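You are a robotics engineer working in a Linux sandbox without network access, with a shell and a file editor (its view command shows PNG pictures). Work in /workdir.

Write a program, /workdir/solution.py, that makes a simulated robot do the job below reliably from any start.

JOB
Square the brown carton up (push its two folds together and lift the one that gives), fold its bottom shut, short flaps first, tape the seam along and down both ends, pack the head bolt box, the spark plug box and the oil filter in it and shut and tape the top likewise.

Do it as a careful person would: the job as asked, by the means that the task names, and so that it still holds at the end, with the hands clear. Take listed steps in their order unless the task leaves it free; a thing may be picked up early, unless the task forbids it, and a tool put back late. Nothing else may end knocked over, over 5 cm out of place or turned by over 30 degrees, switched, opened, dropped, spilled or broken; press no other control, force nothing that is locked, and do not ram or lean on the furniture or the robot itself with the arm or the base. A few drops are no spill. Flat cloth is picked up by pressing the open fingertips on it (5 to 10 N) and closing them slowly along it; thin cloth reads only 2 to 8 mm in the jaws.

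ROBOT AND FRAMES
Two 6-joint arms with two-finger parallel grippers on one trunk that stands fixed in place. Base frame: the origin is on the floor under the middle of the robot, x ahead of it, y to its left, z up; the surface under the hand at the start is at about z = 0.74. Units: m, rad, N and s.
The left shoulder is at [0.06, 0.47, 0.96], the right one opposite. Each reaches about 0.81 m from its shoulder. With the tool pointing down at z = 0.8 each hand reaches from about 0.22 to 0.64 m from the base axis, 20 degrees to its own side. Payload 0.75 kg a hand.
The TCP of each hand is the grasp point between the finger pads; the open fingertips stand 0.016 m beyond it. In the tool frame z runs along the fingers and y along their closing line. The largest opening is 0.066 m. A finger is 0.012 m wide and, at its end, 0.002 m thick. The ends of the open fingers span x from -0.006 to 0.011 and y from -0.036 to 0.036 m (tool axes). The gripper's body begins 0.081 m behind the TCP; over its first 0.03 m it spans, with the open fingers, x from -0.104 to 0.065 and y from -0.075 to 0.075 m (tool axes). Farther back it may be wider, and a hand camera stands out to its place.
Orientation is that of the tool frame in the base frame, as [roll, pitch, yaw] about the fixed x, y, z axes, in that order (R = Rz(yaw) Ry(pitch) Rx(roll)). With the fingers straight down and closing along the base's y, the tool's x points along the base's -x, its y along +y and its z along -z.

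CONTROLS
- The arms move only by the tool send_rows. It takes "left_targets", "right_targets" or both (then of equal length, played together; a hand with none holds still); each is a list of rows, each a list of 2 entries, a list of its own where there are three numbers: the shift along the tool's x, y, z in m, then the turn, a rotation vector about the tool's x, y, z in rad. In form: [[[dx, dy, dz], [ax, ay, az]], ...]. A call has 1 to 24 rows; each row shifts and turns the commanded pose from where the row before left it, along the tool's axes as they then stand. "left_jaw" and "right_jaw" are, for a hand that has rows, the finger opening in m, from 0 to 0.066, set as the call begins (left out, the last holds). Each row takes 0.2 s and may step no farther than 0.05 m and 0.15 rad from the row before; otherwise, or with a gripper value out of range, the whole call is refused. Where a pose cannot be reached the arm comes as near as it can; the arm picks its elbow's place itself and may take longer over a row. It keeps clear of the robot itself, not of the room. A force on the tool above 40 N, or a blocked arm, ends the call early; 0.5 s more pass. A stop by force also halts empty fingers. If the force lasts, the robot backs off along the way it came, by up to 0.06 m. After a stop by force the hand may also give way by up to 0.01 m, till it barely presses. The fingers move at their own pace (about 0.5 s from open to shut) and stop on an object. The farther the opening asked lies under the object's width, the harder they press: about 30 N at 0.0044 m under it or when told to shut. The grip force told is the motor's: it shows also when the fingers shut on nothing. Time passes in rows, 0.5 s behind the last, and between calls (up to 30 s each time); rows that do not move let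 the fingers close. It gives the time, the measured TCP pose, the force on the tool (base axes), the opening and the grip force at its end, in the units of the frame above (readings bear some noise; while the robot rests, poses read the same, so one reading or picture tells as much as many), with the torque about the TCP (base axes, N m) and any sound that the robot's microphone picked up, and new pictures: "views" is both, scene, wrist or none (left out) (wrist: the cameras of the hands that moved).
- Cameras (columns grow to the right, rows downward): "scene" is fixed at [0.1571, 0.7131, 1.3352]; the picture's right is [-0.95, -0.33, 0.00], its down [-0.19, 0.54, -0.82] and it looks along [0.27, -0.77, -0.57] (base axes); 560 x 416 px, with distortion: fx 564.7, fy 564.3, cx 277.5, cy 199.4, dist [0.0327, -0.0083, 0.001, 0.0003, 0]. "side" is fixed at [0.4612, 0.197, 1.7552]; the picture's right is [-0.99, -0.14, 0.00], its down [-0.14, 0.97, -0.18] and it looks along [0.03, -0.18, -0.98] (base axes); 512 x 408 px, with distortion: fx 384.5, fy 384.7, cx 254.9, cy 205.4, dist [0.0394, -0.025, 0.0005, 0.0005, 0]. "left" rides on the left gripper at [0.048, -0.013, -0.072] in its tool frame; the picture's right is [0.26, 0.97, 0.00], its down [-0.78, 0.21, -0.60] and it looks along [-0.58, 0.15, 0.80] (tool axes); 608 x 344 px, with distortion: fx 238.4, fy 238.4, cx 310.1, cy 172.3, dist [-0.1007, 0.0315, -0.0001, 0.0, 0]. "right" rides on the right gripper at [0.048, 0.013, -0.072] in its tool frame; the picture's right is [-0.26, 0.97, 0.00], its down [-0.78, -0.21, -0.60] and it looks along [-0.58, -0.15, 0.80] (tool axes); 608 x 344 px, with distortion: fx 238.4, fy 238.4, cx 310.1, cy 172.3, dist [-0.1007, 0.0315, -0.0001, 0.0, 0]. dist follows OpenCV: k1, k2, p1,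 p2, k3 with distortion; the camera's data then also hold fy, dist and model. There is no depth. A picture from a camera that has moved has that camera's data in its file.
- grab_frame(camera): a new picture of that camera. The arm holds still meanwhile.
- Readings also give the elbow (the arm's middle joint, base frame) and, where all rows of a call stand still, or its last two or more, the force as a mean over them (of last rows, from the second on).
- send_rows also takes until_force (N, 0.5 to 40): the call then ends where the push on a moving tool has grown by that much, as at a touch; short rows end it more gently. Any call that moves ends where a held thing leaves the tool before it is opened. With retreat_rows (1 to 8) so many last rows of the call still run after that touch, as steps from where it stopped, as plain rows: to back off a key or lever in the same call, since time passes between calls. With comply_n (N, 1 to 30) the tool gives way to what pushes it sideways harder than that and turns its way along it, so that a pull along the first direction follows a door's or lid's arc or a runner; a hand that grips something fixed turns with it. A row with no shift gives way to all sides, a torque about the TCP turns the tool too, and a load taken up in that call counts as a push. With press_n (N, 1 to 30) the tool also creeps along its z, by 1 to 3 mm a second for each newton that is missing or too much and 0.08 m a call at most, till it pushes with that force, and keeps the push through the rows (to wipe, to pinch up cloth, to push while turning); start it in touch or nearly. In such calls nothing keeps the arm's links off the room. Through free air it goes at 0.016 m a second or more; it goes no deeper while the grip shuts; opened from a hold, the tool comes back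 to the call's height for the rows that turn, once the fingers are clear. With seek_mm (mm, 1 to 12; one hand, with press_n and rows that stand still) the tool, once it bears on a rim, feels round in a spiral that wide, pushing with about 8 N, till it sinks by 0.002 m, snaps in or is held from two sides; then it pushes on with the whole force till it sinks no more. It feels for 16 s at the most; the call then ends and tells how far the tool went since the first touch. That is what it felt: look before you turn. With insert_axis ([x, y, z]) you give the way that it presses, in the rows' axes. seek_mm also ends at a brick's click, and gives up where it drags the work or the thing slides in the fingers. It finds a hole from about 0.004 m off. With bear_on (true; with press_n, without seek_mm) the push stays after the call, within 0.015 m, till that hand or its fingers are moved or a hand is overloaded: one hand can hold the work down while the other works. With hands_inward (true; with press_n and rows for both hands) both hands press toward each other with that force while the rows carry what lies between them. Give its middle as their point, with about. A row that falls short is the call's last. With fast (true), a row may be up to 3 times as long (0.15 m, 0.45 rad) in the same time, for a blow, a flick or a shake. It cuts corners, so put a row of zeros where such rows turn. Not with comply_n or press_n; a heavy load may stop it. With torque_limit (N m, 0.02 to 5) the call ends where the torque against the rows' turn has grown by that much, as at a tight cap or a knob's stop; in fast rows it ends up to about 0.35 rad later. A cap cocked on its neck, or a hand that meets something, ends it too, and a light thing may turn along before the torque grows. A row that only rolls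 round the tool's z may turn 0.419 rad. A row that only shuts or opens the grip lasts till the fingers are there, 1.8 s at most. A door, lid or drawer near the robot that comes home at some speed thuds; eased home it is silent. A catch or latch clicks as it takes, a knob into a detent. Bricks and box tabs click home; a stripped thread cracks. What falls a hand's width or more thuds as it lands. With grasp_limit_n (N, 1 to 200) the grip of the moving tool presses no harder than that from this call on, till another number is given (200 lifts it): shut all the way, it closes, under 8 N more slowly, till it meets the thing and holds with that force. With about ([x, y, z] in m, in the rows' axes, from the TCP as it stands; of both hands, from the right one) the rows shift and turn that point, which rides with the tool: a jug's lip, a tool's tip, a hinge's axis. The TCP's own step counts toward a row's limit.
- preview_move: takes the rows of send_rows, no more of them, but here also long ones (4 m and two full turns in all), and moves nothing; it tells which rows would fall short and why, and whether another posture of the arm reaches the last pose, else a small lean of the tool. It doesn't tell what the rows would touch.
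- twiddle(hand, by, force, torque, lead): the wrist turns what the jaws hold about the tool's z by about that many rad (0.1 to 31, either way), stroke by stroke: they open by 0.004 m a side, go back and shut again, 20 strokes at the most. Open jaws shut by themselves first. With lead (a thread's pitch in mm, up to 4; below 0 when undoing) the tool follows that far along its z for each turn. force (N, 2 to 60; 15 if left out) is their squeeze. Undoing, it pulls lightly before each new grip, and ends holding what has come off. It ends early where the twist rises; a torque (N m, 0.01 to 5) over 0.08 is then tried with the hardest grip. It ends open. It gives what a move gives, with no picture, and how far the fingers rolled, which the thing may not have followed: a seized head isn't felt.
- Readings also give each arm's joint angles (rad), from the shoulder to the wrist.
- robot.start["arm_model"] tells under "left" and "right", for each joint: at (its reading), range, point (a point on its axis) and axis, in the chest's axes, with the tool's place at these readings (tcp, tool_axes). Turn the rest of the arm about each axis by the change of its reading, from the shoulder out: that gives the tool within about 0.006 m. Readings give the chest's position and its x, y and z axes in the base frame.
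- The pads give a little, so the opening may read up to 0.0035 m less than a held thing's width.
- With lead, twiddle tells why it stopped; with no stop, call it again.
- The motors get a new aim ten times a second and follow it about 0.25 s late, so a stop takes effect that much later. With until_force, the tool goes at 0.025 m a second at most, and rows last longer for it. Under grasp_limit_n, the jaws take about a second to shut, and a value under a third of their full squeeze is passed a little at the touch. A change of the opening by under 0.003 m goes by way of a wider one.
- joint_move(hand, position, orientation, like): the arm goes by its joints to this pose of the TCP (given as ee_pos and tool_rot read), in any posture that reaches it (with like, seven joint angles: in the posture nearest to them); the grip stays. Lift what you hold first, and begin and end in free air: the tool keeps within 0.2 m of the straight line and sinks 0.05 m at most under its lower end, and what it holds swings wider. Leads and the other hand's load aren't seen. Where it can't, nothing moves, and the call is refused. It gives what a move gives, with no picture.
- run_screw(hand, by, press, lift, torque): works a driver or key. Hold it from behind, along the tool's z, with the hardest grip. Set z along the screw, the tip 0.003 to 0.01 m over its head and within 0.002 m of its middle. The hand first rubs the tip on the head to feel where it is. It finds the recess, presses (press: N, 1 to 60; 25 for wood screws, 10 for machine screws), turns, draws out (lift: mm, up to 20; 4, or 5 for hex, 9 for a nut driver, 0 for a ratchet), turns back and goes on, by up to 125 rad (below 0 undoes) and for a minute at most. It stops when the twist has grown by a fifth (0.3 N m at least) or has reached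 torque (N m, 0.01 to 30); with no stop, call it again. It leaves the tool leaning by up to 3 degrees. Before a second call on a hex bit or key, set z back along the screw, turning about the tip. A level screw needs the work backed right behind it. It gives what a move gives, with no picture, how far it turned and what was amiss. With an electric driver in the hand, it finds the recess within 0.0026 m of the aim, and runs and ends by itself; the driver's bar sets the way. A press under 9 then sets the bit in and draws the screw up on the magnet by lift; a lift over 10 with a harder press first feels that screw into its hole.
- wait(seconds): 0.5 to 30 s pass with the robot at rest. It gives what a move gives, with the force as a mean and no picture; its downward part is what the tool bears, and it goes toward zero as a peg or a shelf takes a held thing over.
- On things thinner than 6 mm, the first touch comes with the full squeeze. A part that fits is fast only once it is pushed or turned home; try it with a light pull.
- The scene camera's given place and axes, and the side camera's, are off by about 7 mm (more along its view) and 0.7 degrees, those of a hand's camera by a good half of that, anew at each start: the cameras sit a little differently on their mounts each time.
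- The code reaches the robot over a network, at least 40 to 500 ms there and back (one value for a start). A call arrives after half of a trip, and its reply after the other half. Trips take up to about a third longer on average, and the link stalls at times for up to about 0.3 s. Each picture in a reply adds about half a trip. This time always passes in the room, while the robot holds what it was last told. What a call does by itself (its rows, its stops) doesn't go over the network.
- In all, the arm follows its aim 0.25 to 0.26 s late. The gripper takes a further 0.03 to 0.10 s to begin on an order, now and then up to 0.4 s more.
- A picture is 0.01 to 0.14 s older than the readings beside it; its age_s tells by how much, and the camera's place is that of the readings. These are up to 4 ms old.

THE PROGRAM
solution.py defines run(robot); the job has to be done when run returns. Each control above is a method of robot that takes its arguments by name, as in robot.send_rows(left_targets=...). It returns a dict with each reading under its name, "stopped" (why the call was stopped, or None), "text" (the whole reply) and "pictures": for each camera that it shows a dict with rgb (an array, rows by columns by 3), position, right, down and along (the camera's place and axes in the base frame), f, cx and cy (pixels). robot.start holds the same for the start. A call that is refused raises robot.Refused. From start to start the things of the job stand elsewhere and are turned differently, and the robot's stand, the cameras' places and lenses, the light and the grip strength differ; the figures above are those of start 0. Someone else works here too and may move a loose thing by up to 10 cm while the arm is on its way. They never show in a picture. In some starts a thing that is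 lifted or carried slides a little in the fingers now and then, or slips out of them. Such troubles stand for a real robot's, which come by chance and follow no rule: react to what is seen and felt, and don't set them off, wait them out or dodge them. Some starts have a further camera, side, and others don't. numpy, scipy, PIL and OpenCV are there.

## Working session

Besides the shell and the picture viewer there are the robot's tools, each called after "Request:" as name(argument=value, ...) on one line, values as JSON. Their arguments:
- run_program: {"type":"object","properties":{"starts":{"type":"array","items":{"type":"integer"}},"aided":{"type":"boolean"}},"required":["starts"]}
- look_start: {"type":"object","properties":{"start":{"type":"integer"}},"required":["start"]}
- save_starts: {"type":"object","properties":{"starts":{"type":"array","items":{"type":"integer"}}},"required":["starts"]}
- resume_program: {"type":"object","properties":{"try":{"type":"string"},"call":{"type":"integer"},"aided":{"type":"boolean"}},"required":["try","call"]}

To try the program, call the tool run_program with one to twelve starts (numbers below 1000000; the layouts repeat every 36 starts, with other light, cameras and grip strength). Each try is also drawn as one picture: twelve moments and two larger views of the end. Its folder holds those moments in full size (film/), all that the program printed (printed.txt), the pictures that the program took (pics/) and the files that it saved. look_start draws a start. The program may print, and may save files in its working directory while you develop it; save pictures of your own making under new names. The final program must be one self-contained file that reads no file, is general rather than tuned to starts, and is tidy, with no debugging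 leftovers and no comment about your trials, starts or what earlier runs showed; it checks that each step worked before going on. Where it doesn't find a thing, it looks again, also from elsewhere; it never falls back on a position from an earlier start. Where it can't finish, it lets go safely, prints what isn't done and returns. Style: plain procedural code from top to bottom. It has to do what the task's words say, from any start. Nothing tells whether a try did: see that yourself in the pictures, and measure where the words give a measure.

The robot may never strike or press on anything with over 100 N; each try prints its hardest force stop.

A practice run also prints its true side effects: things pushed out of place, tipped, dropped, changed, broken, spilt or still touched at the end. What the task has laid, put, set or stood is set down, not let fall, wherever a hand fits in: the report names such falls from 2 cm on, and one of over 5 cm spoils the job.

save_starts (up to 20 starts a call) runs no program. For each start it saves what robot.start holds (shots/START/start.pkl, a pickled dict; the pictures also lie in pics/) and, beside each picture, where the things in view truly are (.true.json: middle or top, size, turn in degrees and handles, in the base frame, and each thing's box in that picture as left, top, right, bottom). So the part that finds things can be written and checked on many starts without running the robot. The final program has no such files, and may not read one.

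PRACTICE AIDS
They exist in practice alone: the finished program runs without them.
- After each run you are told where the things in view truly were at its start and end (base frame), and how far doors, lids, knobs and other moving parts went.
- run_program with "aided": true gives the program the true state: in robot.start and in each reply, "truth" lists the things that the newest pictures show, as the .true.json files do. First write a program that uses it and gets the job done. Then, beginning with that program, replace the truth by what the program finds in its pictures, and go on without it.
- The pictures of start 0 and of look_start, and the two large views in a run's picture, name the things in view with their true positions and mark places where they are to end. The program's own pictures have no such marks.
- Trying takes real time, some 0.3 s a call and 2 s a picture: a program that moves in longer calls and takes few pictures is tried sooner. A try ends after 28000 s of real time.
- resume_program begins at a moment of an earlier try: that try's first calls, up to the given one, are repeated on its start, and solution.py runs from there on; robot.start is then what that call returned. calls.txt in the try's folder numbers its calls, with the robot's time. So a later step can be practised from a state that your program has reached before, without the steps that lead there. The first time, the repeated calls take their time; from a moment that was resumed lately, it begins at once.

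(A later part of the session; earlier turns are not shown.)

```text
truly, parts that move: brown carton left bottom flap turns from 90 (shut) to 0 (open) degrees: 0 at the start, 0 to 156.5 on the way, 89.8 at the end; brown carton front bottom flap turns from 90 (shut) to 0 (open) degrees: 0 at the start, 0 to 90.4 on the way, 90.1 at the end; brown carton left wall turns from 90 (shut) to 0 (open) degrees: 2 at the start, 2 to 135 on the way, 87.5 at the end; brown carton back bottom flap turns from 90 (shut) to 0 (open) degrees: 0 at the start, 0 to 90.4 on the way, 90 at the end; brown carton back wall turns from 90 (shut) to 0 (open) degrees: 178 at the start, 45 to 178 on the way, 92.5 at the end; brown carton left top flap turns from 90 (shut) to 0 (open) degrees: 0 at the start, 0 to 0 on the way, -0 at the end; brown carton front top flap turns from 90 (shut) to 0 (open) degrees: 0 at the start, -1.2 to 5.8 on the way, 0.1 at the end; brown carton back top flap turns from 90 (shut) to 0 (open) degrees: 0 at the start, -108.9 to 3.2 on the way, -62.8 at the end
Trouble: a move was cut short: stopped in row 8 (left hand): the arm was blocked; the commanded pose is now the measured one
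Trouble: a move was cut short: stopped in row 8 (left hand): the arm was blocked; the commanded pose is now the measured one
Trouble: a move was cut short: stopped in row 7 (left hand): the arm was blocked; the commanded pose is now the measured one
Trouble: a move was cut short: stopped in row 1 (left hand): the arm was blocked; the commanded pose is now the measured one
Trouble: a move was cut short: stopped in row 1 (left hand): the force on the tool passed its limit at 40 N (the readings are from after the stop); the commanded pose is now the measured one
Not done: pack the head bolt box, pack the spark plug box, pack the oil filter, shut and tape its top
The hands stay where they are: a move was cut short: stopped in row 1 (left hand): the force on the tool passed its limit at 40 N (the readings are from after the stop); the commanded pose is now the measured one

start 38: the program ran to its end; ended at 681 s after 381 calls; force stops 0; side effects: tape gun is still touched; picture: runs/080_start38/film.png
truly, at the start (base frame, m): brown carton middle [0.407, -0.069, 0.742], turned -89.0 degrees; head bolt box middle [0.355, 0.182, 0.763], turned 138.0 degrees; brown carton inside top [0.363, -0.069, 0.818], turned -89.0 degrees; spark plug box middle [0.408, 0.241, 0.761], turned 138.0 degrees; oil filter middle [0.461, 0.3, 0.775], turned 138.0 degrees; order board middle [0.412, 0.245, 0.749], turned 138.0 degrees; brown carton left bottom flap middle [0.322, -0.035, 0.748], turned to 0.0 degrees (shut 90.0, open 0.0); brown carton front bottom flap middle [0.318, -0.07, 0.742], turned to 0.0 degrees (shut 90.0, open 0.0); brown carton left wall middle [0.407, -0.034, 0.748], turned to 2.0 degrees (shut 90.0, open 0.0); brown carton back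 bottom flap middle [0.32, -0.22, 0.751], turned to 0.0 degrees (shut 90.0, open 0.0); brown carton back wall middle [0.409, -0.219, 0.751], turned to 178.0 degrees (shut 90.0, open 0.0); brown carton right bottom flap middle [0.324, -0.255, 0.744], turned to -0.0 degrees (shut 90.0, open 0.0); brown carton left top flap middle [0.492, -0.033, 0.748], turned to 0.0 degrees (shut 90.0, open 0.0); brown carton right wall middle [0.409, -0.254, 0.744], turned to 2.0 degrees (shut 90.0, open 0.0); brown carton front top flap middle [0.496, -0.068, 0.742], turned to 0.0 degrees (shut 90.0, open 0.0); brown carton back top flap middle [0.498, -0.218, 0.751], turned to 0.0 degrees (shut 90.0, open 0.0)
truly, at the end (base frame, m): brown carton middle [0.343, -0.208, 0.866], turned -41.0 degrees; head bolt box middle [0.355, 0.182, 0.763], turned 138.0 degrees; brown carton inside top [0.393, -0.15, 0.911], turned -41.0 degrees; spark plug box middle [0.408, 0.241, 0.761], turned 138.0 degrees; oil filter middle [0.461, 0.3, 0.775], turned 138.0 degrees; brown carton back bottom flap middle [0.423, -0.125, 0.917], turned to 90.5 degrees (shut 90.0, open 0.0); brown carton back wall middle [0.448, -0.096, 0.866], turned to 92.6 degrees (shut 90.0, open 0.0); brown carton left bottom flap middle [0.338, -0.105, 0.907], turned to 99.0 degrees (shut 90.0, open 0.0); red tape gun middle [0.214, 0.004, 1.025], turned -38.0 degrees; brown carton front bottom flap middle [0.368, -0.179, 0.917], turned to 90.5 degrees (shut 90.0, open 0.0); brown carton right bottom flap middle [0.453, -0.199, 0.908], turned to 97.4 degrees (shut 90.0, open 0.0); brown carton left wall middle [0.31, -0.079, 0.866], turned to 87.4 degrees (shut 90.0, open 0.0); brown carton right wall middle [0.48,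 -0.225, 0.866], turned to 87.4 degrees (shut 90.0, open 0.0); brown carton back top flap middle [0.447, -0.096, 0.778], turned to 0.8 degrees (shut 90.0, open 0.0); brown carton right top flap middle [0.48, -0.225, 0.782], turned to -0.0 degrees (shut 90.0, open 0.0); brown carton front top flap middle [0.343, -0.208, 0.778], turned to 0.3 degrees (shut 90.0, open 0.0)
truly, parts that move: brown carton left bottom flap turns from 90 (shut) to 0 (open) degrees: 0 at the start, 0 to 163.3 on the way, 99 at the end; brown carton front bottom flap turns from 90 (shut) to 0 (open) degrees: 0 at the start, 0 to 90.5 on the way, 90.5 at the end; brown carton left wall turns from 90 (shut) to 0 (open) degrees: 2 at the start, 2 to 135 on the way, 87.4 at the end; brown carton back bottom flap turns from 90 (shut) to 0 (open) degrees: 0 at the start, 0 to 90.5 on the way, 90.5 at the end; brown carton back wall turns from 90 (shut) to 0 (open) degrees: 178 at the start, 45 to 178 on the way, 92.6 at the end; brown carton right bottom flap turns from 90 (shut) to 0 (open) degrees: -0 at the start, -0 to 162.1 on the way, 97.4 at the end; brown carton left top flap turns from 90 (shut) to 0 (open) degrees: 0 at the start, 0 to 0 on the way, -0 at the end; brown carton right wall turns from 90 (shut) to 0 (open) degrees: 2 at the start, 2 to 135 on the way, 87.4 at the end
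Trouble: the right arm cannot follow its way
Trouble: the right arm cannot follow its way
Trouble: the right arm cannot follow its way
Trouble: the right arm cannot follow its way
Trouble: the right arm cannot follow its way
Not done: shut and tape its bottom, turn it over, open its top, pack the head bolt box, pack the spark plug box, pack the oil filter, shut and tape its top
The hands stay where they are: the right arm cannot follow its way

start 48: the program ran to its end; ended at 2499 s after 1189 calls; force stops 3, the hardest at 40 N; side effects: none; picture: runs/080_start48/film.png
truly, at the start (base frame, m): brown carton middle [0.403, -0.202, 0.742], turned -93.0 degrees; head bolt box middle [0.384, 0.08, 0.763], turned 116.0 degrees; brown carton inside top [0.359, -0.199, 0.818], turned -93.0 degrees; spark plug box middle [0.456, 0.115, 0.761], turned 116.0 degrees; oil filter middle [0.527, 0.15, 0.775], turned 116.0 degrees; brown carton left wall middle [0.405, -0.167, 0.748], turned to 2.0 degrees (shut 90.0, open 0.0); brown carton left bottom flap middle [0.32, -0.162, 0.748], turned to 0.0 degrees (shut 90.0, open 0.0); order board middle [0.461, 0.118, 0.749], turned 116.0 degrees; brown carton front bottom flap middle [0.314, -0.196, 0.742], turned to 0.0 degrees (shut 90.0, open 0.0); brown carton back wall middle [0.394, -0.351, 0.751], turned to 178.0 degrees (shut 90.0, open 0.0); brown carton back bottom flap middle [0.306, -0.346, 0.751], turned to 0.0 degrees (shut 90.0, open 0.0); brown carton left top flap middle [0.49, -0.171, 0.748], turned to 0.0 degrees (shut 90.0, open 0.0); brown carton front top flap middle [0.492, -0.207, 0.742], turned to 0.0 degrees (shut 90.0, open 0.0); brown carton right wall middle [0.392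, -0.387, 0.744], turned to 2.0 degrees (shut 90.0, open 0.0); brown carton back top flap middle [0.483, -0.356, 0.751], turned to 0.0 degrees (shut 90.0, open 0.0); brown carton right bottom flap middle [0.308, -0.381, 0.744], turned to -0.0 degrees (shut 90.0, open 0.0)
truly, at the end (base frame, m): brown carton middle [0.447, -0.12, 0.792], turned -43.0 degrees; brown carton back top flap middle [0.372, -0.208, 0.843], turned to 90.4 degrees (shut 90.0, open 0.0); brown carton right top flap middle [0.45, -0.23, 0.833], turned to 98.8 degrees (shut 90.0, open 0.0); brown carton back wall middle [0.346, -0.236, 0.792], turned to 92.0 degrees (shut 90.0, open 0.0); brown carton right wall middle [0.478, -0.255, 0.792], turned to 88.0 degrees (shut 90.0, open 0.0); brown carton front top flap middle [0.421, -0.148, 0.843], turned to 90.4 degrees (shut 90.0, open 0.0); brown carton left top flap middle [0.344, -0.127, 0.837], turned to 92.8 degrees (shut 90.0, open 0.0); red tape gun middle [0.458, -0.629, 0.769], turned 11.0 degrees; brown carton left wall middle [0.315, -0.102, 0.792], turned to 88.0 degrees (shut 90.0, open 0.0)
truly, parts that move: brown carton left wall turns from 90 (shut) to 0 (open) degrees: 2 at the start, 2 to 135.1 on the way, 88 at the end; brown carton left bottom flap turns from 90 (shut) to 0 (open) degrees: 0 at the start, 0 to 156.2 on the way, 89.7 at the end; brown carton front bottom flap turns from 90 (shut) to 0 (open) degrees: 0 at the start, 0 to 90.4 on the way, 90 at the end; brown carton back wall turns from 90 (shut) to 0 (open) degrees: 178 at the start, 45 to 178 on the way, 92 at the end; brown carton back bottom flap turns from 90 (shut) to 0 (open) degrees: 0 at the start, -0.8 to 90.5 on the way, 90 at the end; brown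 carton left top flap turns from 90 (shut) to 0 (open) degrees: 0 at the start, -0.6 to 149.5 on the way, 92.8 at the end; brown carton front top flap turns from 90 (shut) to 0 (open) degrees: 0 at the start, -15 to 90.4 on the way, 90.4 at the end; brown carton right wall turns from 90 (shut) to 0 (open) degrees: 2 at the start, 2 to 135.1 on the way, 88 at the end
Trouble: a move was cut short: stopped in row 9 (left hand): the force on the tool passed its limit at 40 N (the readings are from after the stop); the commanded pose is now the measured one
Trouble: a move was cut short: stopped in row 9 (left hand): the force on the tool passed its limit at 40 N (the readings are from after the stop); the commanded pose is now the measured one
Trouble: a move was cut short: stopped in row 8 (left hand): the held thing left the tool; the commanded pose is now the measured one
Trouble: a move was cut short: stopped in row 7 (right hand): the force on the tool passed its limit at 40 N (the readings are from after the stop); the commanded pose is now the measured one
The tape gun has slipped out of the fingers.
The carton is packed and taped.

start 59: the program ran to its end; ended at 1805 s after 853 calls; force stops 0; side effects: none; picture: runs/080_start59/film.png
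truly, at the start (base frame, m): brown carton middle [0.442, -0.194, 0.742], turned -84.0 degrees; head bolt box middle [0.382, 0.18, 0.763], turned 19.0 degrees; brown carton inside top [0.398, -0.198, 0.818], turned -84.0 degrees; spark plug box middle [0.409, 0.105, 0.761], turned 19.0 degrees; oil filter middle [0.435, 0.03, 0.775], turned 19.0 degrees; order board middle [0.41, 0.1, 0.749], turned 19.0 degrees; brown carton left bottom flap middle [0.354, -0.167, 0.748], turned to 0.0 degrees (shut 90.0, open 0.0); brown carton front bottom flap middle [0.354, -0.202, 0.742], turned to 0.0 degrees (shut 90.0, open 0.0); brown carton left wall middle [0.439, -0.159, 0.748], turned to 2.0 degrees (shut 90.0, open 0.0); brown carton back bottom flap middle [0.368, -0.352, 0.751], turned to 0.0 degrees (shut 90.0, open 0.0); brown carton back wall middle [0.457, -0.343, 0.751], turned to 178.0 degrees (shut 90.0, open 0.0); brown carton left top flap middle [0.523, -0.151, 0.748], turned to 0.0 degrees (shut 90.0, open 0.0); brown carton front top flap middle [0.531, -0.185, 0.742], turned to 0.0 degrees (shut 90.0, open 0.0); brown carton back top flap middle [0.545, -0.334, 0.751], turned to 0.0 degrees (shut 90.0, open 0.0); leaflet middle [0.748, -0.121, 0.873], turned -101.0 degrees
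truly, at the end (base frame, m): brown carton middle [0.431, -0.11, 0.792], turned -44.0 degrees; brown carton back top flap middle [0.355, -0.197, 0.843], turned to 90.3 degrees (shut 90.0, open 0.0); brown carton right top flap middle [0.433, -0.219, 0.833], turned to 98.6 degrees (shut 90.0, open 0.0); brown carton back wall middle [0.329, -0.224, 0.792], turned to 92.3 degrees (shut 90.0, open 0.0); red tape gun middle [0.417, -0.56, 0.769], turned 1.0 degrees; brown carton right wall middle [0.461, -0.245, 0.792], turned to 87.7 degrees (shut 90.0, open 0.0); brown carton front top flap middle [0.405, -0.137, 0.843], turned to 90.5 degrees (shut 90.0, open 0.0); brown carton left top flap middle [0.328, -0.115, 0.834], turned to 98.1 degrees (shut 90.0, open 0.0); brown carton left wall middle [0.299, -0.09, 0.792], turned to 87.7 degrees (shut 90.0, open 0.0)
truly, parts that move: brown carton left bottom flap turns from 90 (shut) to 0 (open) degrees: 0 at the start, 0 to 154.9 on the way, 89.7 at the end; brown carton front bottom flap turns from 90 (shut) to 0 (open) degrees: 0 at the start, 0 to 90.4 on the way, 90 at the end; brown carton left wall turns from 90 (shut) to 0 (open) degrees: 2 at the start, 2 to 135.1 on the way, 87.7 at the end; brown carton back bottom flap turns from 90 (shut) to 0 (open) degrees: 0 at the start, 0 to 90.4 on the way, 90 at the end; brown carton back wall turns from 90 (shut) to 0 (open) degrees: 178 at the start, 45 to 178 on the way, 92.3 at the end; brown carton left top flap turns from 90 (shut) to 0 (open) degrees: 0 at the start, 0 to 161.1 on the way, 98.1 at the end; brown carton front top flap turns from 90 (shut) to 0 (open) degrees: 0 at the start, -1.6 to 90.5 on the way, 90.5 at the end; brown carton back top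 flap turns from 90 (shut) to 0 (open) degrees: 0 at the start, -96.7 to 90.6 on the way, 90.3 at the end
Trouble: a move was cut short: out of reach
Trouble: a move was cut short: stopped in row 9 (left hand): the held thing left the tool; the commanded pose is now the measured one
The head bolt box has slipped out of the fingers.
Trouble: a move was cut short: stopped in row 9 (right hand): the held thing left the tool; the commanded pose is now the measured one
The tape gun has slipped out of the fingers.
The carton is packed and taped.

start 37: the program ran to its end; ended at 2293 s after 1143 calls; force stops 3, the hardest at 40 N; side effects: none; picture: runs/080_start37/film.png
truly, at the start (base frame, m): brown carton middle [0.418, -0.064, 0.742], turned -68.0 degrees; head bolt box middle [0.539, 0.242, 0.763], turned 174.0 degrees; brown carton inside top [0.377, -0.081, 0.818], turned -68.0 degrees; spark plug box middle [0.547, 0.321, 0.761], turned 174.0 degrees; oil filter middle [0.555, 0.4, 0.775], turned 174.0 degrees; brown carton left bottom flap middle [0.326, -0.064, 0.748], turned to 0.0 degrees (shut 90.0, open 0.0); brown carton left wall middle [0.405, -0.032, 0.748], turned to 2.0 degrees (shut 90.0, open 0.0); brown carton front bottom flap middle [0.336, -0.098, 0.742], turned to 0.0 degrees (shut 90.0, open 0.0); brown carton left top flap middle [0.483, 0.0, 0.748], turned to 0.0 degrees (shut 90.0, open 0.0); brown carton front top flap middle [0.5, -0.031, 0.742], turned to 0.0 degrees (shut 90.0, open 0.0); brown carton back bottom flap middle [0.393, -0.237, 0.751], turned to 0.0 degrees (shut 90.0, open 0.0); brown carton back wall middle [0.475, -0.203, 0.751], turned to 178.0 degrees (shut 90.0, open 0.0); brown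 carton right bottom flap middle [0.41, -0.268, 0.744], turned to -0.0 degrees (shut 90.0, open 0.0); brown carton right wall middle [0.489, -0.236, 0.744], turned to 2.0 degrees (shut 90.0, open 0.0); brown carton back top flap middle [0.557, -0.169, 0.751], turned to 0.0 degrees (shut 90.0, open 0.0); brown carton right top flap middle [0.567, -0.203, 0.744], turned to -0.0 degrees (shut 90.0, open 0.0)
truly, at the end (base frame, m): brown carton middle [0.355, -0.189, 0.792], turned -24.0 degrees; head bolt box middle [0.366, -0.274, 0.762], turned -114.0 degrees; spark plug box middle [0.286, -0.283, 0.759], turned -23.0 degrees; oil filter middle [0.325, -0.233, 0.772], turned -118.0 degrees; brown carton back top flap middle [0.308, -0.307, 0.87], turned to 45.2 degrees (shut 90.0, open 0.0); brown carton right top flap middle [0.393, -0.291, 0.834], turned to 97.6 degrees (shut 90.0, open 0.0); brown carton back wall middle [0.297, -0.331, 0.792], turned to 91.9 degrees (shut 90.0, open 0.0); brown carton front top flap middle [0.354, -0.19, 0.881], turned to 1.4 degrees (shut 90.0, open 0.0); brown carton left top flap middle [0.259, -0.229, 0.839], turned to 90.8 degrees (shut 90.0, open 0.0); brown carton right wall middle [0.428, -0.306, 0.792], turned to 88.1 degrees (shut 90.0, open 0.0); red tape gun middle [0.43, -0.451, 0.769], turned -15.0 degrees; brown carton left wall middle [0.224, -0.215, 0.792], turned to 88.1 degrees (shut 90.0, open 0.0); order board middle [0.547, 0.326, 0.749], turned 174.0 degrees; orange wiping cloth middle [0.365, -0.746, 0.755], its own corners [[0.321, -0.867, 0.75], [0.36, -0.788, 0.741], [0.43, -0.643, 0.741], [0.461, -0.765, 0.741]], 32% lying open
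truly, parts that move: brown carton left bottom flap turns from 90 (shut) to 0 (open) degrees: 0 at the start, 0 to 162.6 on the way, 89.7 at the end; brown carton left wall turns from 90 (shut) to 0 (open) degrees: 2 at the start, 2 to 135 on the way, 88.1 at the end; brown carton front bottom flap turns from 90 (shut) to 0 (open) degrees: 0 at the start, 0 to 90.5 on the way, 90 at the end; brown carton left top flap turns from 90 (shut) to 0 (open) degrees: 0 at the start, 0 to 149.5 on the way, 90.8 at the end; brown carton front top flap turns from 90 (shut) to 0 (open) degrees: 0 at the start, -9.2 to 13.4 on the way, 1.4 at the end; brown carton back bottom flap turns from 90 (shut) to 0 (open) degrees: 0 at the start, 0 to 90.5 on the way, 90 at the end; brown carton back wall turns from 90 (shut) to 0 (open) degrees: 178 at the start, 45 to 178 on the way, 91.9 at the end; brown carton right bottom flap turns from 90 (shut) to 0 (open) degrees: -0 at the start, -0 to 162.1 on the way, 89.7 at the end
Trouble: a move was cut short: stopped in row 9 (left hand): the force on the tool passed its limit at 40 N (the readings are from after the stop); the commanded pose is now the measured one
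Trouble: a move was cut short: stopped in row 9 (left hand): the force on the tool passed its limit at 40 N (the readings are from after the stop); the commanded pose is now the measured one
Trouble: a move was cut short: stopped in row 9 (left hand): the force on the tool passed its limit at 40 N (the readings are from after the stop); the commanded pose is now the measured one
Trouble: the carton has been moved
Trouble: it is out of reach or hemmed in
Not done: shut and tape its top

start 57: the program ran to its end; ended at 1585 s after 839 calls; force stops 1, the hardest at 40 N; side effects: parts carton back is still touched; parts carton left is still touched; picture: runs/080_start57/film.png
truly, at the start (base frame, m): brown carton middle [0.465, -0.21, 0.742], turned -98.0 degrees; head bolt box middle [0.413, 0.058, 0.763], turned 78.0 degrees; brown carton inside top [0.421, -0.204, 0.818], turned -98.0 degrees; spark plug box middle [0.491, 0.042, 0.761], turned 78.0 degrees; oil filter middle [0.568, 0.026, 0.775], turned 78.0 degrees; order board middle [0.496, 0.041, 0.749], turned 78.0 degrees; brown carton back bottom flap middle [0.357, -0.347, 0.751], turned to 0.0 degrees (shut 90.0, open 0.0); brown carton back wall middle [0.445, -0.359, 0.751], turned to 178.0 degrees (shut 90.0, open 0.0); brown carton front bottom flap middle [0.377, -0.198, 0.742], turned to 0.0 degrees (shut 90.0, open 0.0); brown carton left bottom flap middle [0.385, -0.164, 0.748], turned to 0.0 degrees (shut 90.0, open 0.0); brown carton left wall middle [0.47, -0.175, 0.748], turned to 2.0 degrees (shut 90.0, open 0.0); brown carton right bottom flap middle [0.356, -0.382, 0.744], turned to -0.0 degrees (shut 90.0, open 0.0); brown carton right wall middle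 [0.44, -0.394, 0.744], turned to 2.0 degrees (shut 90.0, open 0.0); brown carton back top flap middle [0.533, -0.37, 0.751], turned to 0.0 degrees (shut 90.0, open 0.0); brown carton front top flap middle [0.553, -0.222, 0.742], turned to 0.0 degrees (shut 90.0, open 0.0); brown carton left top flap middle [0.554, -0.187, 0.748], turned to 0.0 degrees (shut 90.0, open 0.0)
truly, at the end (base frame, m): brown carton middle [0.351, -0.239, 0.792], turned -37.0 degrees; head bolt box middle [0.339, -0.325, 0.762], turned -127.0 degrees; oil filter middle [0.312, -0.275, 0.772], turned -5.0 degrees; brown carton back top flap middle [0.278, -0.345, 0.871], turned to 42.0 degrees (shut 90.0, open 0.0); brown carton right top flap middle [0.365, -0.348, 0.834], turned to 98.5 degrees (shut 90.0, open 0.0); brown carton front top flap middle [0.35, -0.24, 0.881], turned to 1.4 degrees (shut 90.0, open 0.0); brown carton right wall middle [0.396, -0.37, 0.792], turned to 87.7 degrees (shut 90.0, open 0.0); brown carton back wall middle [0.262, -0.365, 0.792], turned to 92.3 degrees (shut 90.0, open 0.0); brown carton left top flap middle [0.249, -0.256, 0.839], turned to 90.6 degrees (shut 90.0, open 0.0); brown carton back bottom flap middle [0.286, -0.335, 0.742], turned to 90.0 degrees (shut 90.0, open 0.0); brown carton left wall middle [0.218, -0.235, 0.792], turned to 87.7 degrees (shut 90.0, open 0.0); brown carton front bottom flap middle [0.328, -0.27, 0.742], turned to 90.0 degrees (shut 90.0, open 0.0); red tape gun middle [0.449, -0.573, 0.769], turned 2.0 degrees; brown carton left bottom flap middle [0.249, -0.256, 0.745], turned to 89.7 degrees (shut 90.0, open 0.0)
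truly, parts that move: brown carton back bottom flap turns from 90 (shut) to 0 (open) degrees: 0 at the start, -0.8 to 90.5 on the way, 90 at the end; brown carton back wall turns from 90 (shut) to 0 (open) degrees: 178 at the start, 45 to 178 on the way, 92.3 at the end; brown carton front bottom flap turns from 90 (shut) to 0 (open) degrees: 0 at the start, -0.4 to 90.5 on the way, 90 at the end; brown carton left bottom flap turns from 90 (shut) to 0 (open) degrees: 0 at the start, 0 to 159.4 on the way, 89.7 at the end; brown carton left wall turns from 90 (shut) to 0 (open) degrees: 2 at the start, 2 to 135.1 on the way, 87.7 at the end; brown carton right bottom flap turns from 90 (shut) to 0 (open) degrees: -0 at the start, -0 to 158.6 on the way, 89.7 at the end; brown carton right wall turns from 90 (shut) to 0 (open) degrees: 2 at the start, 2 to 135.1 on the way, 87.7 at the end; brown carton back top flap turns from 90 (shut) to 0 (open) degrees: 0 at the start, -120.8 to 90.5 on the way, 42 at the end
Trouble: the carton has been moved
Trouble: it is out of reach or hemmed in
Trouble: a move was cut short: stopped in row 7 (left hand): the force on the tool passed its limit at 40 N (the readings are from after the stop); the commanded pose is now the measured one
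Trouble: it is out of reach or hemmed in
Trouble: it is out of reach or hemmed in
Not done: shut and tape its top

start 64: the program ran to its end; ended at 912 s after 467 calls; force stops 3, the hardest at 40 N; side effects: bolt box is still touched; plug box is still touched; picture: runs/080_start64/film.png
truly, at the start (base frame, m): brown carton middle [0.431, -0.204, 0.742], turned -73.0 degrees; head bolt box middle [0.561, 0.021, 0.763], turned 167.0 degrees; brown carton inside top [0.388, -0.217, 0.818], turned -73.0 degrees; spark plug box middle [0.579, 0.099, 0.761], turned 167.0 degrees; oil filter middle [0.598, 0.176, 0.775], turned 167.0 degrees; brown carton back wall middle [0.474, -0.347, 0.751], turned to 178.0 degrees (shut 90.0, open 0.0); brown carton back bottom flap middle [0.389, -0.373, 0.751], turned to 0.0 degrees (shut 90.0, open 0.0); brown carton right wall middle [0.485, -0.381, 0.744], turned to 2.0 degrees (shut 90.0, open 0.0); brown carton right bottom flap middle [0.403, -0.405, 0.744], turned to -0.0 degrees (shut 90.0, open 0.0); brown carton back top flap middle [0.559, -0.321, 0.751], turned to 0.0 degrees (shut 90.0, open 0.0); brown carton right top flap middle [0.566, -0.356, 0.744], turned to -0.0 degrees (shut 90.0, open 0.0); brown carton front bottom flap middle [0.346, -0.23, 0.742], turned to 0.0 degrees (shut 90.0, open 0.0); brown carton left wall middle [0.421, -0.17, 0.748], turned to 2.0 degrees (shut 90.0, open 0.0); brown carton left bottom flap middle [0.339, -0.195, 0.748], turned to 0.0 degrees (shut 90.0, open 0.0); brown carton front top flap middle [0.516, -0.178, 0.742], turned to 0.0 degrees (shut 90.0, open 0.0); brown carton left top flap middle [0.502, -0.145, 0.748], turned to 0.0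 degrees (shut 90.0, open 0.0)
truly, at the end (base frame, m): brown carton middle [0.471, -0.197, 0.792], turned -84.0 degrees; head bolt box middle [0.536, 0.061, 0.776], turned 167.0 degrees; brown carton inside top [0.395, -0.205, 0.748], turned -84.0 degrees; spark plug box middle [0.579, 0.101, 0.761], turned 165.0 degrees; oil filter middle [0.598, 0.176, 0.775], turned 167.0 degrees; order board middle [0.581, 0.104, 0.749], turned 167.0 degrees; brown carton left wall middle [0.384, -0.097, 0.792], turned to 87.5 degrees (shut 90.0, open 0.0); brown carton right top flap middle [0.406, -0.319, 0.877], turned to -0.0 degrees (shut 90.0, open 0.0); brown carton left top flap middle [0.384, -0.097, 0.877], turned to -0.0 degrees (shut 90.0, open 0.0); brown carton left bottom flap middle [0.389, -0.134, 0.749], turned to 95.5 degrees (shut 90.0, open 0.0); brown carton front bottom flap middle [0.433, -0.201, 0.742], turned to 90.3 degrees (shut 90.0, open 0.0); brown carton front top flap middle [0.472, -0.197, 0.881], turned to -0.5 degrees (shut 90.0, open 0.0); brown carton back top flap middle [0.284, -0.222, 0.857], turned to -69.1 degrees (shut 90.0, open 0.0); brown carton right wall middle [0.406, -0.319, 0.792], turned to 87.5 degrees (shut 90.0, open 0.0); brown carton back bottom flap middle [0.357, -0.215, 0.742], turned to 90.1 degrees (shut 90.0, open 0.0); brown carton back wall middle [0.319, -0.219, 0.792], turned to 92.5 degrees (shut 90.0, open 0.0)
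truly, parts that move: brown carton back wall turns from 90 (shut) to 0 (open) degrees: 178 at the start, 45 to 178 on the way, 92.5 at the end; brown carton back bottom flap turns from 90 (shut) to 0 (open) degrees: 0 at the start, 0 to 90.6 on the way, 90.1 at the end; brown carton right wall turns from 90 (shut) to 0 (open) degrees: 2 at the start, 2 to 135.1 on the way, 87.5 at the end; brown carton right bottom flap turns from 90 (shut) to 0 (open) degrees: -0 at the start, -0 to 164 on the way, 95.7 at the end; brown carton back top flap turns from 90 (shut) to 0 (open) degrees: 0 at the start, -116 to 2.7 on the way, -69.1 at the end; brown carton right top flap turns from 90 (shut) to 0 (open) degrees: -0 at the start, -0 to -0 on the way, -0 at the end; brown carton front bottom flap turns from 90 (shut) to 0 (open) degrees: 0 at the start, 0 to 90.5 on the way, 90.3 at the end; brown carton left wall turns from 90 (shut) to 0 (open) degrees: 2 at the start, 2 to 135.1 on the way, 87.5 at the end
Trouble: a move was cut short: stopped in row 7 (left hand): the arm was blocked; the commanded pose is now the measured one
Trouble: a move was cut short: stopped in row 7 (left hand): the force on the tool passed its limit at 40 N (the readings are from after the stop); the commanded pose is now the measured one
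Trouble: a move was cut short: stopped in row 7 (left hand): the arm was blocked; the commanded pose is now the measured one
Trouble: a move was cut short: stopped in row 7 (left hand): the force on the tool passed its limit at 40 N (the readings are from after the stop); the commanded pose is now the measured one
Trouble: a move was cut short: stopped in row 8 (left hand): the arm was blocked; the commanded pose is now the measured one
Not done: pack the head bolt box, pack the spark plug box, pack the oil filter, shut and tape its top
The hands stay where they are: a move was cut short: stopped in row 8 (left hand): the force on the tool passed its limit at 40 N (the readings are from after the stop); the commanded pose is now the measured one

start 36: the program ran to its end; ended at 2433 s after 1102 calls; force stops 4, the hardest at 40 N; side effects: none; picture: runs/080_start36/film.png
truly, at the start (base frame, m): brown carton middle [0.434, -0.055, 0.742], turned -100.0 degrees; head bolt box middle [0.543, 0.262, 0.763], turned -105.0 degrees; brown carton inside top [0.39, -0.047, 0.818], turned -100.0 degrees; spark plug box middle [0.465, 0.282, 0.761], turned -105.0 degrees; oil filter middle [0.389, 0.302, 0.775], turned -105.0 degrees; brown carton left bottom flap middle [0.356, -0.005, 0.748], turned to 0.0 degrees (shut 90.0, open 0.0); brown carton front bottom flap middle [0.346, -0.039, 0.742], turned to 0.0 degrees (shut 90.0, open 0.0); brown carton left wall middle [0.44, -0.02, 0.748], turned to 2.0 degrees (shut 90.0, open 0.0); brown carton back bottom flap middle [0.321, -0.187, 0.751], turned to 0.0 degrees (shut 90.0, open 0.0); brown carton back wall middle [0.408, -0.202, 0.751], turned to 178.0 degrees (shut 90.0, open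 0.0); brown carton left top flap middle [0.524, -0.035, 0.748], turned to 0.0 degrees (shut 90.0, open 0.0); brown carton right bottom flap middle [0.319, -0.222, 0.744], turned to -0.0 degrees (shut 90.0, open 0.0); brown carton front top flap middle [0.521, -0.07, 0.742], turned to 0.0 degrees (shut 90.0, open 0.0); brown carton right wall middle [0.402, -0.237, 0.744], turned to 2.0 degrees (shut 90.0, open 0.0); order board middle [0.46, 0.283, 0.749], turned -105.0 degrees; brown carton back top flap middle [0.496, -0.217, 0.751], turned to 0.0 degrees (shut 90.0, open 0.0)
truly, at the end (base frame, m): brown carton middle [0.457, -0.149, 0.792], turned -58.0 degrees; head bolt box middle [0.418, -0.229, 0.762], turned 32.0 degrees; brown carton inside top [0.392, -0.19, 0.748], turned -58.0 degrees; spark plug box middle [0.35, -0.192, 0.759], turned -55.0 degrees; oil filter middle [0.412, -0.168, 0.77], turned -76.0 degrees; brown carton back top flap middle [0.345, -0.225, 0.876], turned to 29.6 degrees (shut 90.0, open 0.0); brown carton right top flap middle [0.432, -0.255, 0.835], turned to 95.6 degrees (shut 90.0, open 0.0); brown carton right wall middle [0.453, -0.286, 0.792], turned to 88.2 degrees (shut 90.0, open 0.0); brown carton back wall middle [0.329, -0.235, 0.792], turned to 91.8 degrees (shut 90.0, open 0.0); red tape gun middle [0.452, -0.394, 0.769], turned -1.0 degrees; brown carton front top flap middle [0.457, -0.148, 0.881], turned to -1.2 degrees (shut 90.0, open 0.0); brown carton left top flap middle [0.354, -0.129, 0.835], turned to 96.0 degrees (shut 90.0, open 0.0); brown carton right bottom flap middle [0.432, -0.254, 0.745], turned to 89.7 degrees (shut 90.0, open 0.0); order board middle [0.46, 0.283, 0.749], turned -105.0 degrees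; brown carton back bottom flap middle [0.362, -0.214, 0.742], turned to 90.0 degrees (shut 90.0, open 0.0); brown carton front bottom flap middle [0.425, -0.169, 0.742], turned to 90.0 degrees (shut 90.0, open 0.0)
truly, parts that move: brown carton left bottom flap turns from 90 (shut) to 0 (open) degrees: 0 at the start, 0 to 162 on the way, 89.7 at the end; brown carton front bottom flap turns from 90 (shut) to 0 (open) degrees: 0 at the start, 0 to 90.5 on the way, 90 at the end; brown carton left wall turns from 90 (shut) to 0 (open) degrees: 2 at the start, 2 to 135 on the way, 88.2 at the end; brown carton back bottom flap turns from 90 (shut) to 0 (open) degrees: 0 at the start, 0 to 90.5 on the way, 90 at the end; brown carton back wall turns from 90 (shut) to 0 (open) degrees: 178 at the start, 45 to 178 on the way, 91.8 at the end; brown carton left top flap turns from 90 (shut) to 0 (open) degrees: 0 at the start, 0 to 159.6 on the way, 96 at the end; brown carton right bottom flap turns from 90 (shut) to 0 (open) degrees: -0 at the start, -0 to 158.9 on the way, 89.7 at the end; brown carton front top flap turns from 90 (shut) to 0 (open) degrees: 0 at the start, -13.1 to 12.6 on the way, -1.2 at the end
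Trouble: the carton has been moved
Trouble: a move was cut short: stopped in row 9 (left hand): the force on the tool passed its limit at 40 N (the readings are from after the stop); the commanded pose is now the measured one
Trouble: a move was cut short: stopped in row 9 (left hand): the force on the tool passed its limit at 40 N (the readings are from after the stop); the commanded pose is now the measured one
Trouble: a move was cut short: stopped in row 9 (left hand): the force on the tool passed its limit at 40 N (the readings are from after the stop); the commanded pose is now the measured one
Trouble: a move was cut short: stopped in row 9 (left hand): the force on the tool passed its limit at 40 N (the readings are from after the stop); the commanded pose is now the measured one
Not done: shut and tape its top

start 53: the program ran to its end; ended at 803 s after 479 calls; force stops 3, the hardest at 46 N; side effects: none; picture: runs/080_start53/film.png
truly, at the start (base frame, m): brown carton middle [0.418, -0.186, 0.742], turned -90.0 degrees; head bolt box middle [0.497, 0.067, 0.763], turned -178.0 degrees; brown carton inside top [0.373, -0.186, 0.818], turned -90.0 degrees; spark plug box middle [0.494, 0.147, 0.761], turned -178.0 degrees; oil filter middle [0.491, 0.226, 0.775], turned -178.0 degrees; brown carton left bottom flap middle [0.333, -0.151, 0.748], turned to 0.0 degrees (shut 90.0, open 0.0); brown carton left wall middle [0.418, -0.151, 0.748], turned to 2.0 degrees (shut 90.0, open 0.0); brown carton front bottom flap middle [0.329, -0.186, 0.742], turned to 0.0 degrees (shut 90.0, open 0.0); brown carton left top flap middle [0.503, -0.151, 0.748], turned to 0.0 degrees (shut 90.0, open 0.0); brown carton front top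 flap middle [0.507, -0.186, 0.742], turned to 0.0 degrees (shut 90.0, open 0.0); brown carton back bottom flap middle [0.329, -0.336, 0.751], turned to 0.0 degrees (shut 90.0, open 0.0); brown carton back wall middle [0.418, -0.336, 0.751], turned to 178.0 degrees (shut 90.0, open 0.0); order board middle [0.494, 0.152, 0.749], turned -178.0 degrees; brown carton right bottom flap middle [0.333, -0.371, 0.744], turned to -0.0 degrees (shut 90.0, open 0.0); brown carton right wall middle [0.418, -0.371, 0.744], turned to 2.0 degrees (shut 90.0, open 0.0); brown carton back top flap middle [0.507, -0.336, 0.751], turned to 0.0 degrees (shut 90.0, open 0.0)
truly, at the end (base frame, m): brown carton middle [0.341, -0.225, 0.866], turned -40.0 degrees; head bolt box middle [0.497, 0.067, 0.763], turned -178.0 degrees; brown carton inside top [0.39, -0.167, 0.911], turned -40.0 degrees; spark plug box middle [0.494, 0.147, 0.761], turned -178.0 degrees; oil filter middle [0.491, 0.226, 0.775], turned -178.0 degrees; brown carton front bottom flap middle [0.365, -0.196, 0.917], turned to 90.6 degrees (shut 90.0, open 0.0); brown carton right bottom flap middle [0.449, -0.215, 0.907], turned to 98.9 degrees (shut 90.0, open 0.0); brown carton right wall middle [0.477, -0.24, 0.866], turned to 88.3 degrees (shut 90.0, open 0.0); brown carton back bottom flap middle [0.418, -0.14, 0.917], turned to 90.6 degrees (shut 90.0, open 0.0); brown carton left bottom flap middle [0.334, -0.121, 0.908], turned to 97.2 degrees (shut 90.0, open 0.0); brown carton front top flap middle [0.34, -0.226, 0.778], turned to -1.1 degrees (shut 90.0, open 0.0); red tape gun middle [0.452, -0.574, 0.769], turned 1.0 degrees; brown carton right top flap middle [0.477, -0.24, 0.782], turned to -0.0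 degrees (shut 90.0, open 0.0); brown carton left wall middle [0.306, -0.096, 0.866], turned to 88.3 degrees (shut 90.0, open 0.0); brown carton back wall middle [0.443, -0.11, 0.866], turned to 91.7 degrees (shut 90.0, open 0.0); brown carton left top flap middle [0.306, -0.096, 0.782], turned to -0.0 degrees (shut 90.0, open 0.0)
truly, parts that move: brown carton left bottom flap turns from 90 (shut) to 0 (open) degrees: 0 at the start, -1.3 to 158.1 on the way, 97.2 at the end; brown carton left wall turns from 90 (shut) to 0 (open) degrees: 2 at the start, 2 to 135.1 on the way, 88.3 at the end; brown carton front bottom flap turns from 90 (shut) to 0 (open) degrees: 0 at the start, 0 to 90.6 on the way, 90.6 at the end; brown carton left top flap turns from 90 (shut) to 0 (open) degrees: 0 at the start, 0 to 0 on the way, -0 at the end; brown carton front top flap turns from 90 (shut) to 0 (open) degrees: 0 at the start, -3.4 to 1.4 on the way, -1.1 at the end; brown carton back bottom flap turns from 90 (shut) to 0 (open) degrees: 0 at the start, 0 to 90.7 on the way, 90.6 at the end; brown carton back wall turns from 90 (shut) to 0 (open) degrees: 178 at the start, 45 to 178 on the way, 91.7 at the end; brown carton right bottom flap turns from 90 (shut) to 0 (open) degrees: -0 at the start, -0 to 163.3 on the way, 98.9 at the end
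Trouble: the right arm cannot follow its way
Trouble: the right arm cannot follow its way
Trouble: a move was cut short: stopped in row 1 (right hand): the force on the tool passed its limit at 40 N (the readings are from after the stop); the commanded pose is now the measured one
Trouble: a move was cut short: stopped in row 1 (right hand): the force on the tool passed its limit at 46 N (the readings are from after the stop); the commanded pose is now the measured one
Trouble: a move was cut short: stopped in row 1 (right hand): the force on the tool passed its limit at 40 N (the readings are from after the stop); the commanded pose is now the measured one
Not done: shut and tape its bottom, turn it over, open its top, pack the head bolt box, pack the spark plug box, pack the oil filter, shut and tape its top

start 66: the program ran to its end; ended at 2495 s after 1154 calls; force stops 4, the hardest at 40 N; side effects: none; picture: runs/080_start66/film.png
truly, at the start (base frame, m): brown carton middle [0.438, -0.08, 0.742], turned -82.0 degrees; head bolt box middle [0.584, 0.196, 0.763], turned -158.0 degrees; brown carton inside top [0.394, -0.086, 0.818], turned -82.0 degrees; spark plug box middle [0.554, 0.27, 0.761], turned -158.0 degrees; oil filter middle [0.524, 0.344, 0.775], turned -158.0 degrees; brown carton left bottom flap middle [0.349, -0.057, 0.748], turned to 0.0 degrees (shut 90.0, open 0.0); brown carton front bottom flap middle [0.35, -0.092, 0.742], turned to 0.0 degrees (shut 90.0, open 0.0); brown carton left wall middle [0.433, -0.045, 0.748], turned to 2.0 degrees (shut 90.0, open 0.0); brown carton back bottom flap middle [0.371, -0.241, 0.751], turned to 0.0 degrees (shut 90.0, open 0.0); brown carton left top flap middle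 [0.517, -0.033, 0.748], turned to 0.0 degrees (shut 90.0, open 0.0); brown carton back wall middle [0.459, -0.228, 0.751], turned to 178.0 degrees (shut 90.0, open 0.0); brown carton front top flap middle [0.526, -0.067, 0.742], turned to 0.0 degrees (shut 90.0, open 0.0); brown carton right bottom flap middle [0.38, -0.275, 0.744], turned to -0.0 degrees (shut 90.0, open 0.0); brown carton right wall middle [0.464, -0.263, 0.744], turned to 2.0 degrees (shut 90.0, open 0.0); order board middle [0.552, 0.275, 0.749], turned -158.0 degrees; brown carton back top flap middle [0.547, -0.216, 0.751], turned to 0.0 degrees (shut 90.0, open 0.0)
truly, at the end (base frame, m): brown carton middle [0.459, -0.142, 0.792], turned -60.0 degrees; head bolt box middle [0.417, -0.218, 0.762], turned -150.0 degrees; spark plug box middle [0.348, -0.177, 0.759], turned 121.0 degrees; oil filter middle [0.412, -0.157, 0.771], turned -173.0 degrees; brown carton back top flap middle [0.344, -0.213, 0.876], turned to 29.5 degrees (shut 90.0, open 0.0); brown carton right top flap middle [0.429, -0.247, 0.833], turned to 98.6 degrees (shut 90.0, open 0.0); brown carton right wall middle [0.448, -0.279, 0.792], turned to 88.2 degrees (shut 90.0, open 0.0); brown carton back wall middle [0.327, -0.222, 0.792], turned to 91.8 degrees (shut 90.0, open 0.0); brown carton front top flap middle [0.459, -0.142, 0.881], turned to -1.1 degrees (shut 90.0, open 0.0); red tape gun middle [0.537, -0.42, 0.769], turned 18.0 degrees; brown carton right bottom flap middle [0.429, -0.247, 0.745], turned to 89.7 degrees (shut 90.0, open 0.0); brown carton left top flap middle [0.358, -0.118, 0.839], turned to 90.7 degrees (shut 90.0, open 0.0); order board middle [0.552, 0.275, 0.749], turned -158.0 degrees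; brown carton front bottom flap middle [0.426, -0.161, 0.742], turned to 90.0 degrees (shut 90.0, open 0.0); brown carton left wall middle [0.338, -0.085, 0.792], turned to 88.2 degrees (shut 90.0, open 0.0); brown carton left bottom flap middle [0.358, -0.118, 0.745], turned to 89.7 degrees (shut 90.0, open 0.0)
truly, parts that move: brown carton left bottom flap turns from 90 (shut) to 0 (open) degrees: 0 at the start, 0 to 154.8 on the way, 89.7 at the end; brown carton front bottom flap turns from 90 (shut) to 0 (open) degrees: 0 at the start, 0 to 90.4 on the way, 90 at the end; brown carton left wall turns from 90 (shut) to 0 (open) degrees: 2 at the start, 2 to 135 on the way, 88.2 at the end; brown carton back bottom flap turns from 90 (shut) to 0 (open) degrees: 0 at the start, 0 to 90.4 on the way, 90 at the end; brown carton left top flap turns from 90 (shut) to 0 (open) degrees: 0 at the start, 0 to 149.5 on the way, 90.7 at the end; brown carton back wall turns from 90 (shut) to 0 (open) degrees: 178 at the start, 45 to 178 on the way, 91.8 at the end; brown carton front top flap turns from 90 (shut) to 0 (open) degrees: 0 at the start, -9.8 to 12.2 on the way, -1.1 at the end; brown carton right bottom flap turns from 90 (shut) to 0 (open) degrees: -0 at the start, -0 to 156.7 on the way, 89.7 at the end
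Trouble: the short flaps do not stay down
Trouble: a move was cut short: stopped in row 9 (left hand): the force on the tool passed its limit at 40 N (the readings are from after the stop); the commanded pose is now the measured one
Trouble: a move was cut short: stopped in row 9 (left hand): the force on the tool passed its limit at 40 N (the readings are from after the stop); the commanded pose is now the measured one
Trouble: a move was cut short: stopped in row 9 (left hand): the force on the tool passed its limit at 40 N (the readings are from after the stop); the commanded pose is now the measured one
Trouble: a move was cut short: stopped in row 9 (left hand): the force on the tool passed its limit at 40 N (the readings are from after the stop); the commanded pose is now the measured one
Not done: shut and tape its top
```

```bash
cd /workdir && cat > ll.sh <<'E'
#!/bin/bash
# ll.sh run pattern before after [nth]: full log lines round the nth match
grep -v -E '^  File|^    |^TROUBLE|^$' /workdir/runs/$1/log.txt | sed 's/ (the readings.*//; s/  */ /g; s/ doubt \[[^]]*\]//; s/; the commanded.*//; s/ [bflr]w=[0-9]*//g; s/\[ /[/g; s/ \]/]/g; s/0\.\([0-9]\)/.\1/g' | if [ -n "$NB" ]; then sed 's/ [bflr]B=[-0-9]*//g'; else cat; fi | awk -v p="$2" -v b=$3 -v a=$4 -v n=${5:-1} '{L[NR]=$0} $0~p{c++; if(c==n)m=NR} END{if(m)for(i=m-b;i<=m+a&&i<=NR;i++)print L[i]}' | cut -c1-${W:-170}
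E
chmod +x ll.sh; NB=1 ./ll.sh 080_start40 'force on the tool' 22 0; grep -A14 TROUBLE runs/080_start40/log.txt | grep File | head -6 | sed 's/.*line//'
```

```text
 .809 t1596 r [.535 -.346 1.015] e[-1 2 2] r[0 0 0] F[13 -1 -5] g21.7
## [-134.5 -68. -12. 0. 0.] (.421 -.152 .792) -36 90 bT=56 fT=4 lT=95 rT=95
 gun in tool c [73. -21. 81.] h [4. -4. 18.] roller true [-130. 4. -68.] model [-132. 1. -66.] lean -12 model -12 138 92
 .811 t1598 r [.524 -.342 1.018] e[4 -5 5] r[-2 -4 1] F[16 -3 -5] g23.1 heard: rip
## [-126.5 -68. -12. 3.1 0.] (.421 -.152 .792) -36 90 bT=56 fT=4 lT=95 rT=95
 gun in tool c [72. -33. 79.] h [5. -5. 18.] roller true [-130. 0. -70.] model [-105. -1. -57.] lean -9 model -16 135 92
 .813 t1601 r [.524 -.344 1.062] e[4 -8 3] r[-2 -4 1] F[6 -2 -11] g23.4 heard: rip
## [-126.5 -25. -12. 3.1 -1.] (.421 -.152 .792) -36 90 bT=56 fT=4 lT=95 rT=95
 gun in tool c [72. -35. 78.] h [5. -5. 18.] roller true [-131. -2. -26.] model [-102. -3. -11.] lean -9 model -17 138 92
 .815 t1604 r [.522 -.342 1.083] e[2 -7 4] r[-1 -3 0] F[7 -4 -9] g23.5
## [-126.5 -2. -12. 3.1 0.] (.421 -.152 .792) -36 90 bT=56 fT=4 lT=95 rT=95
 gun in tool c [72. -34. 78.] h [4. -5. 18.] roller true [-130. -2. -4.] model [-101. -1. 9.] lean -9 model -16 137 92
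 .817 t1607 r [.506 -.323 1.102] e[0 2 0] r[0 0 0] F[14 -1 -2] g21.7
## [-119.5 15. -8. 1.5 0.] (.421 -.152 .792) -36 90 bT=56 fT=4 lT=95 rT=95
 gun in tool c [76. -22. 81.] h [6. -3. 19.] roller true [-98. 1. 15.] model [-97. 3. 20.] lean -11 model -12 142 91
 .819 t1610 r [.478 -.306 1.102] e[-1 1 2] r[0 0 0] F[11 0 -1] g21.7
## [-107. 12.5 -3. 1. 2.] (.421 -.152 .792) -36 90 bT=56 fT=4 lT=95 rT=95
 gun in tool c [76. -22. 82.] h [6. -4. 19.] roller true [-94. -1. 6.] model [-94. 0. 11.] lean -4 model -5 134 91
 .821 t1616 r [.395 -.245 1.103] e[-3 4 3] r[0 0 -1] F[10 4 -1] g21.7
## [-60. 12.5 10. .3 3.5] (.422 -.152 .792) -36 90 bT=55 fT=4 lT=95 rT=96
 gun in tool c [73. -22. 86.] h [7. -3. 21.] roller true [-52. 14. 3.] model [-50. 2. 7.] lean 10 model 9 -12 94
 .823 t1620 l [.395 -.153 .892] e[-4 -5 13] r[-1 0 -1] F[-11 12 8] g29.8
 .824 t1622 l [.411 -.161 .895] e[12 -14 85] r[-6 -6 -1] F[1 -4 1] g29.8 stopped in row 9 (left hand): the force on the tool passed its limit at 40 N
 2179, in attempt
 2150, in shut_and_tape
 1931, in tape_seam
 1897, in lay_tape
 1859, in tape_top
 2179, in attempt
```

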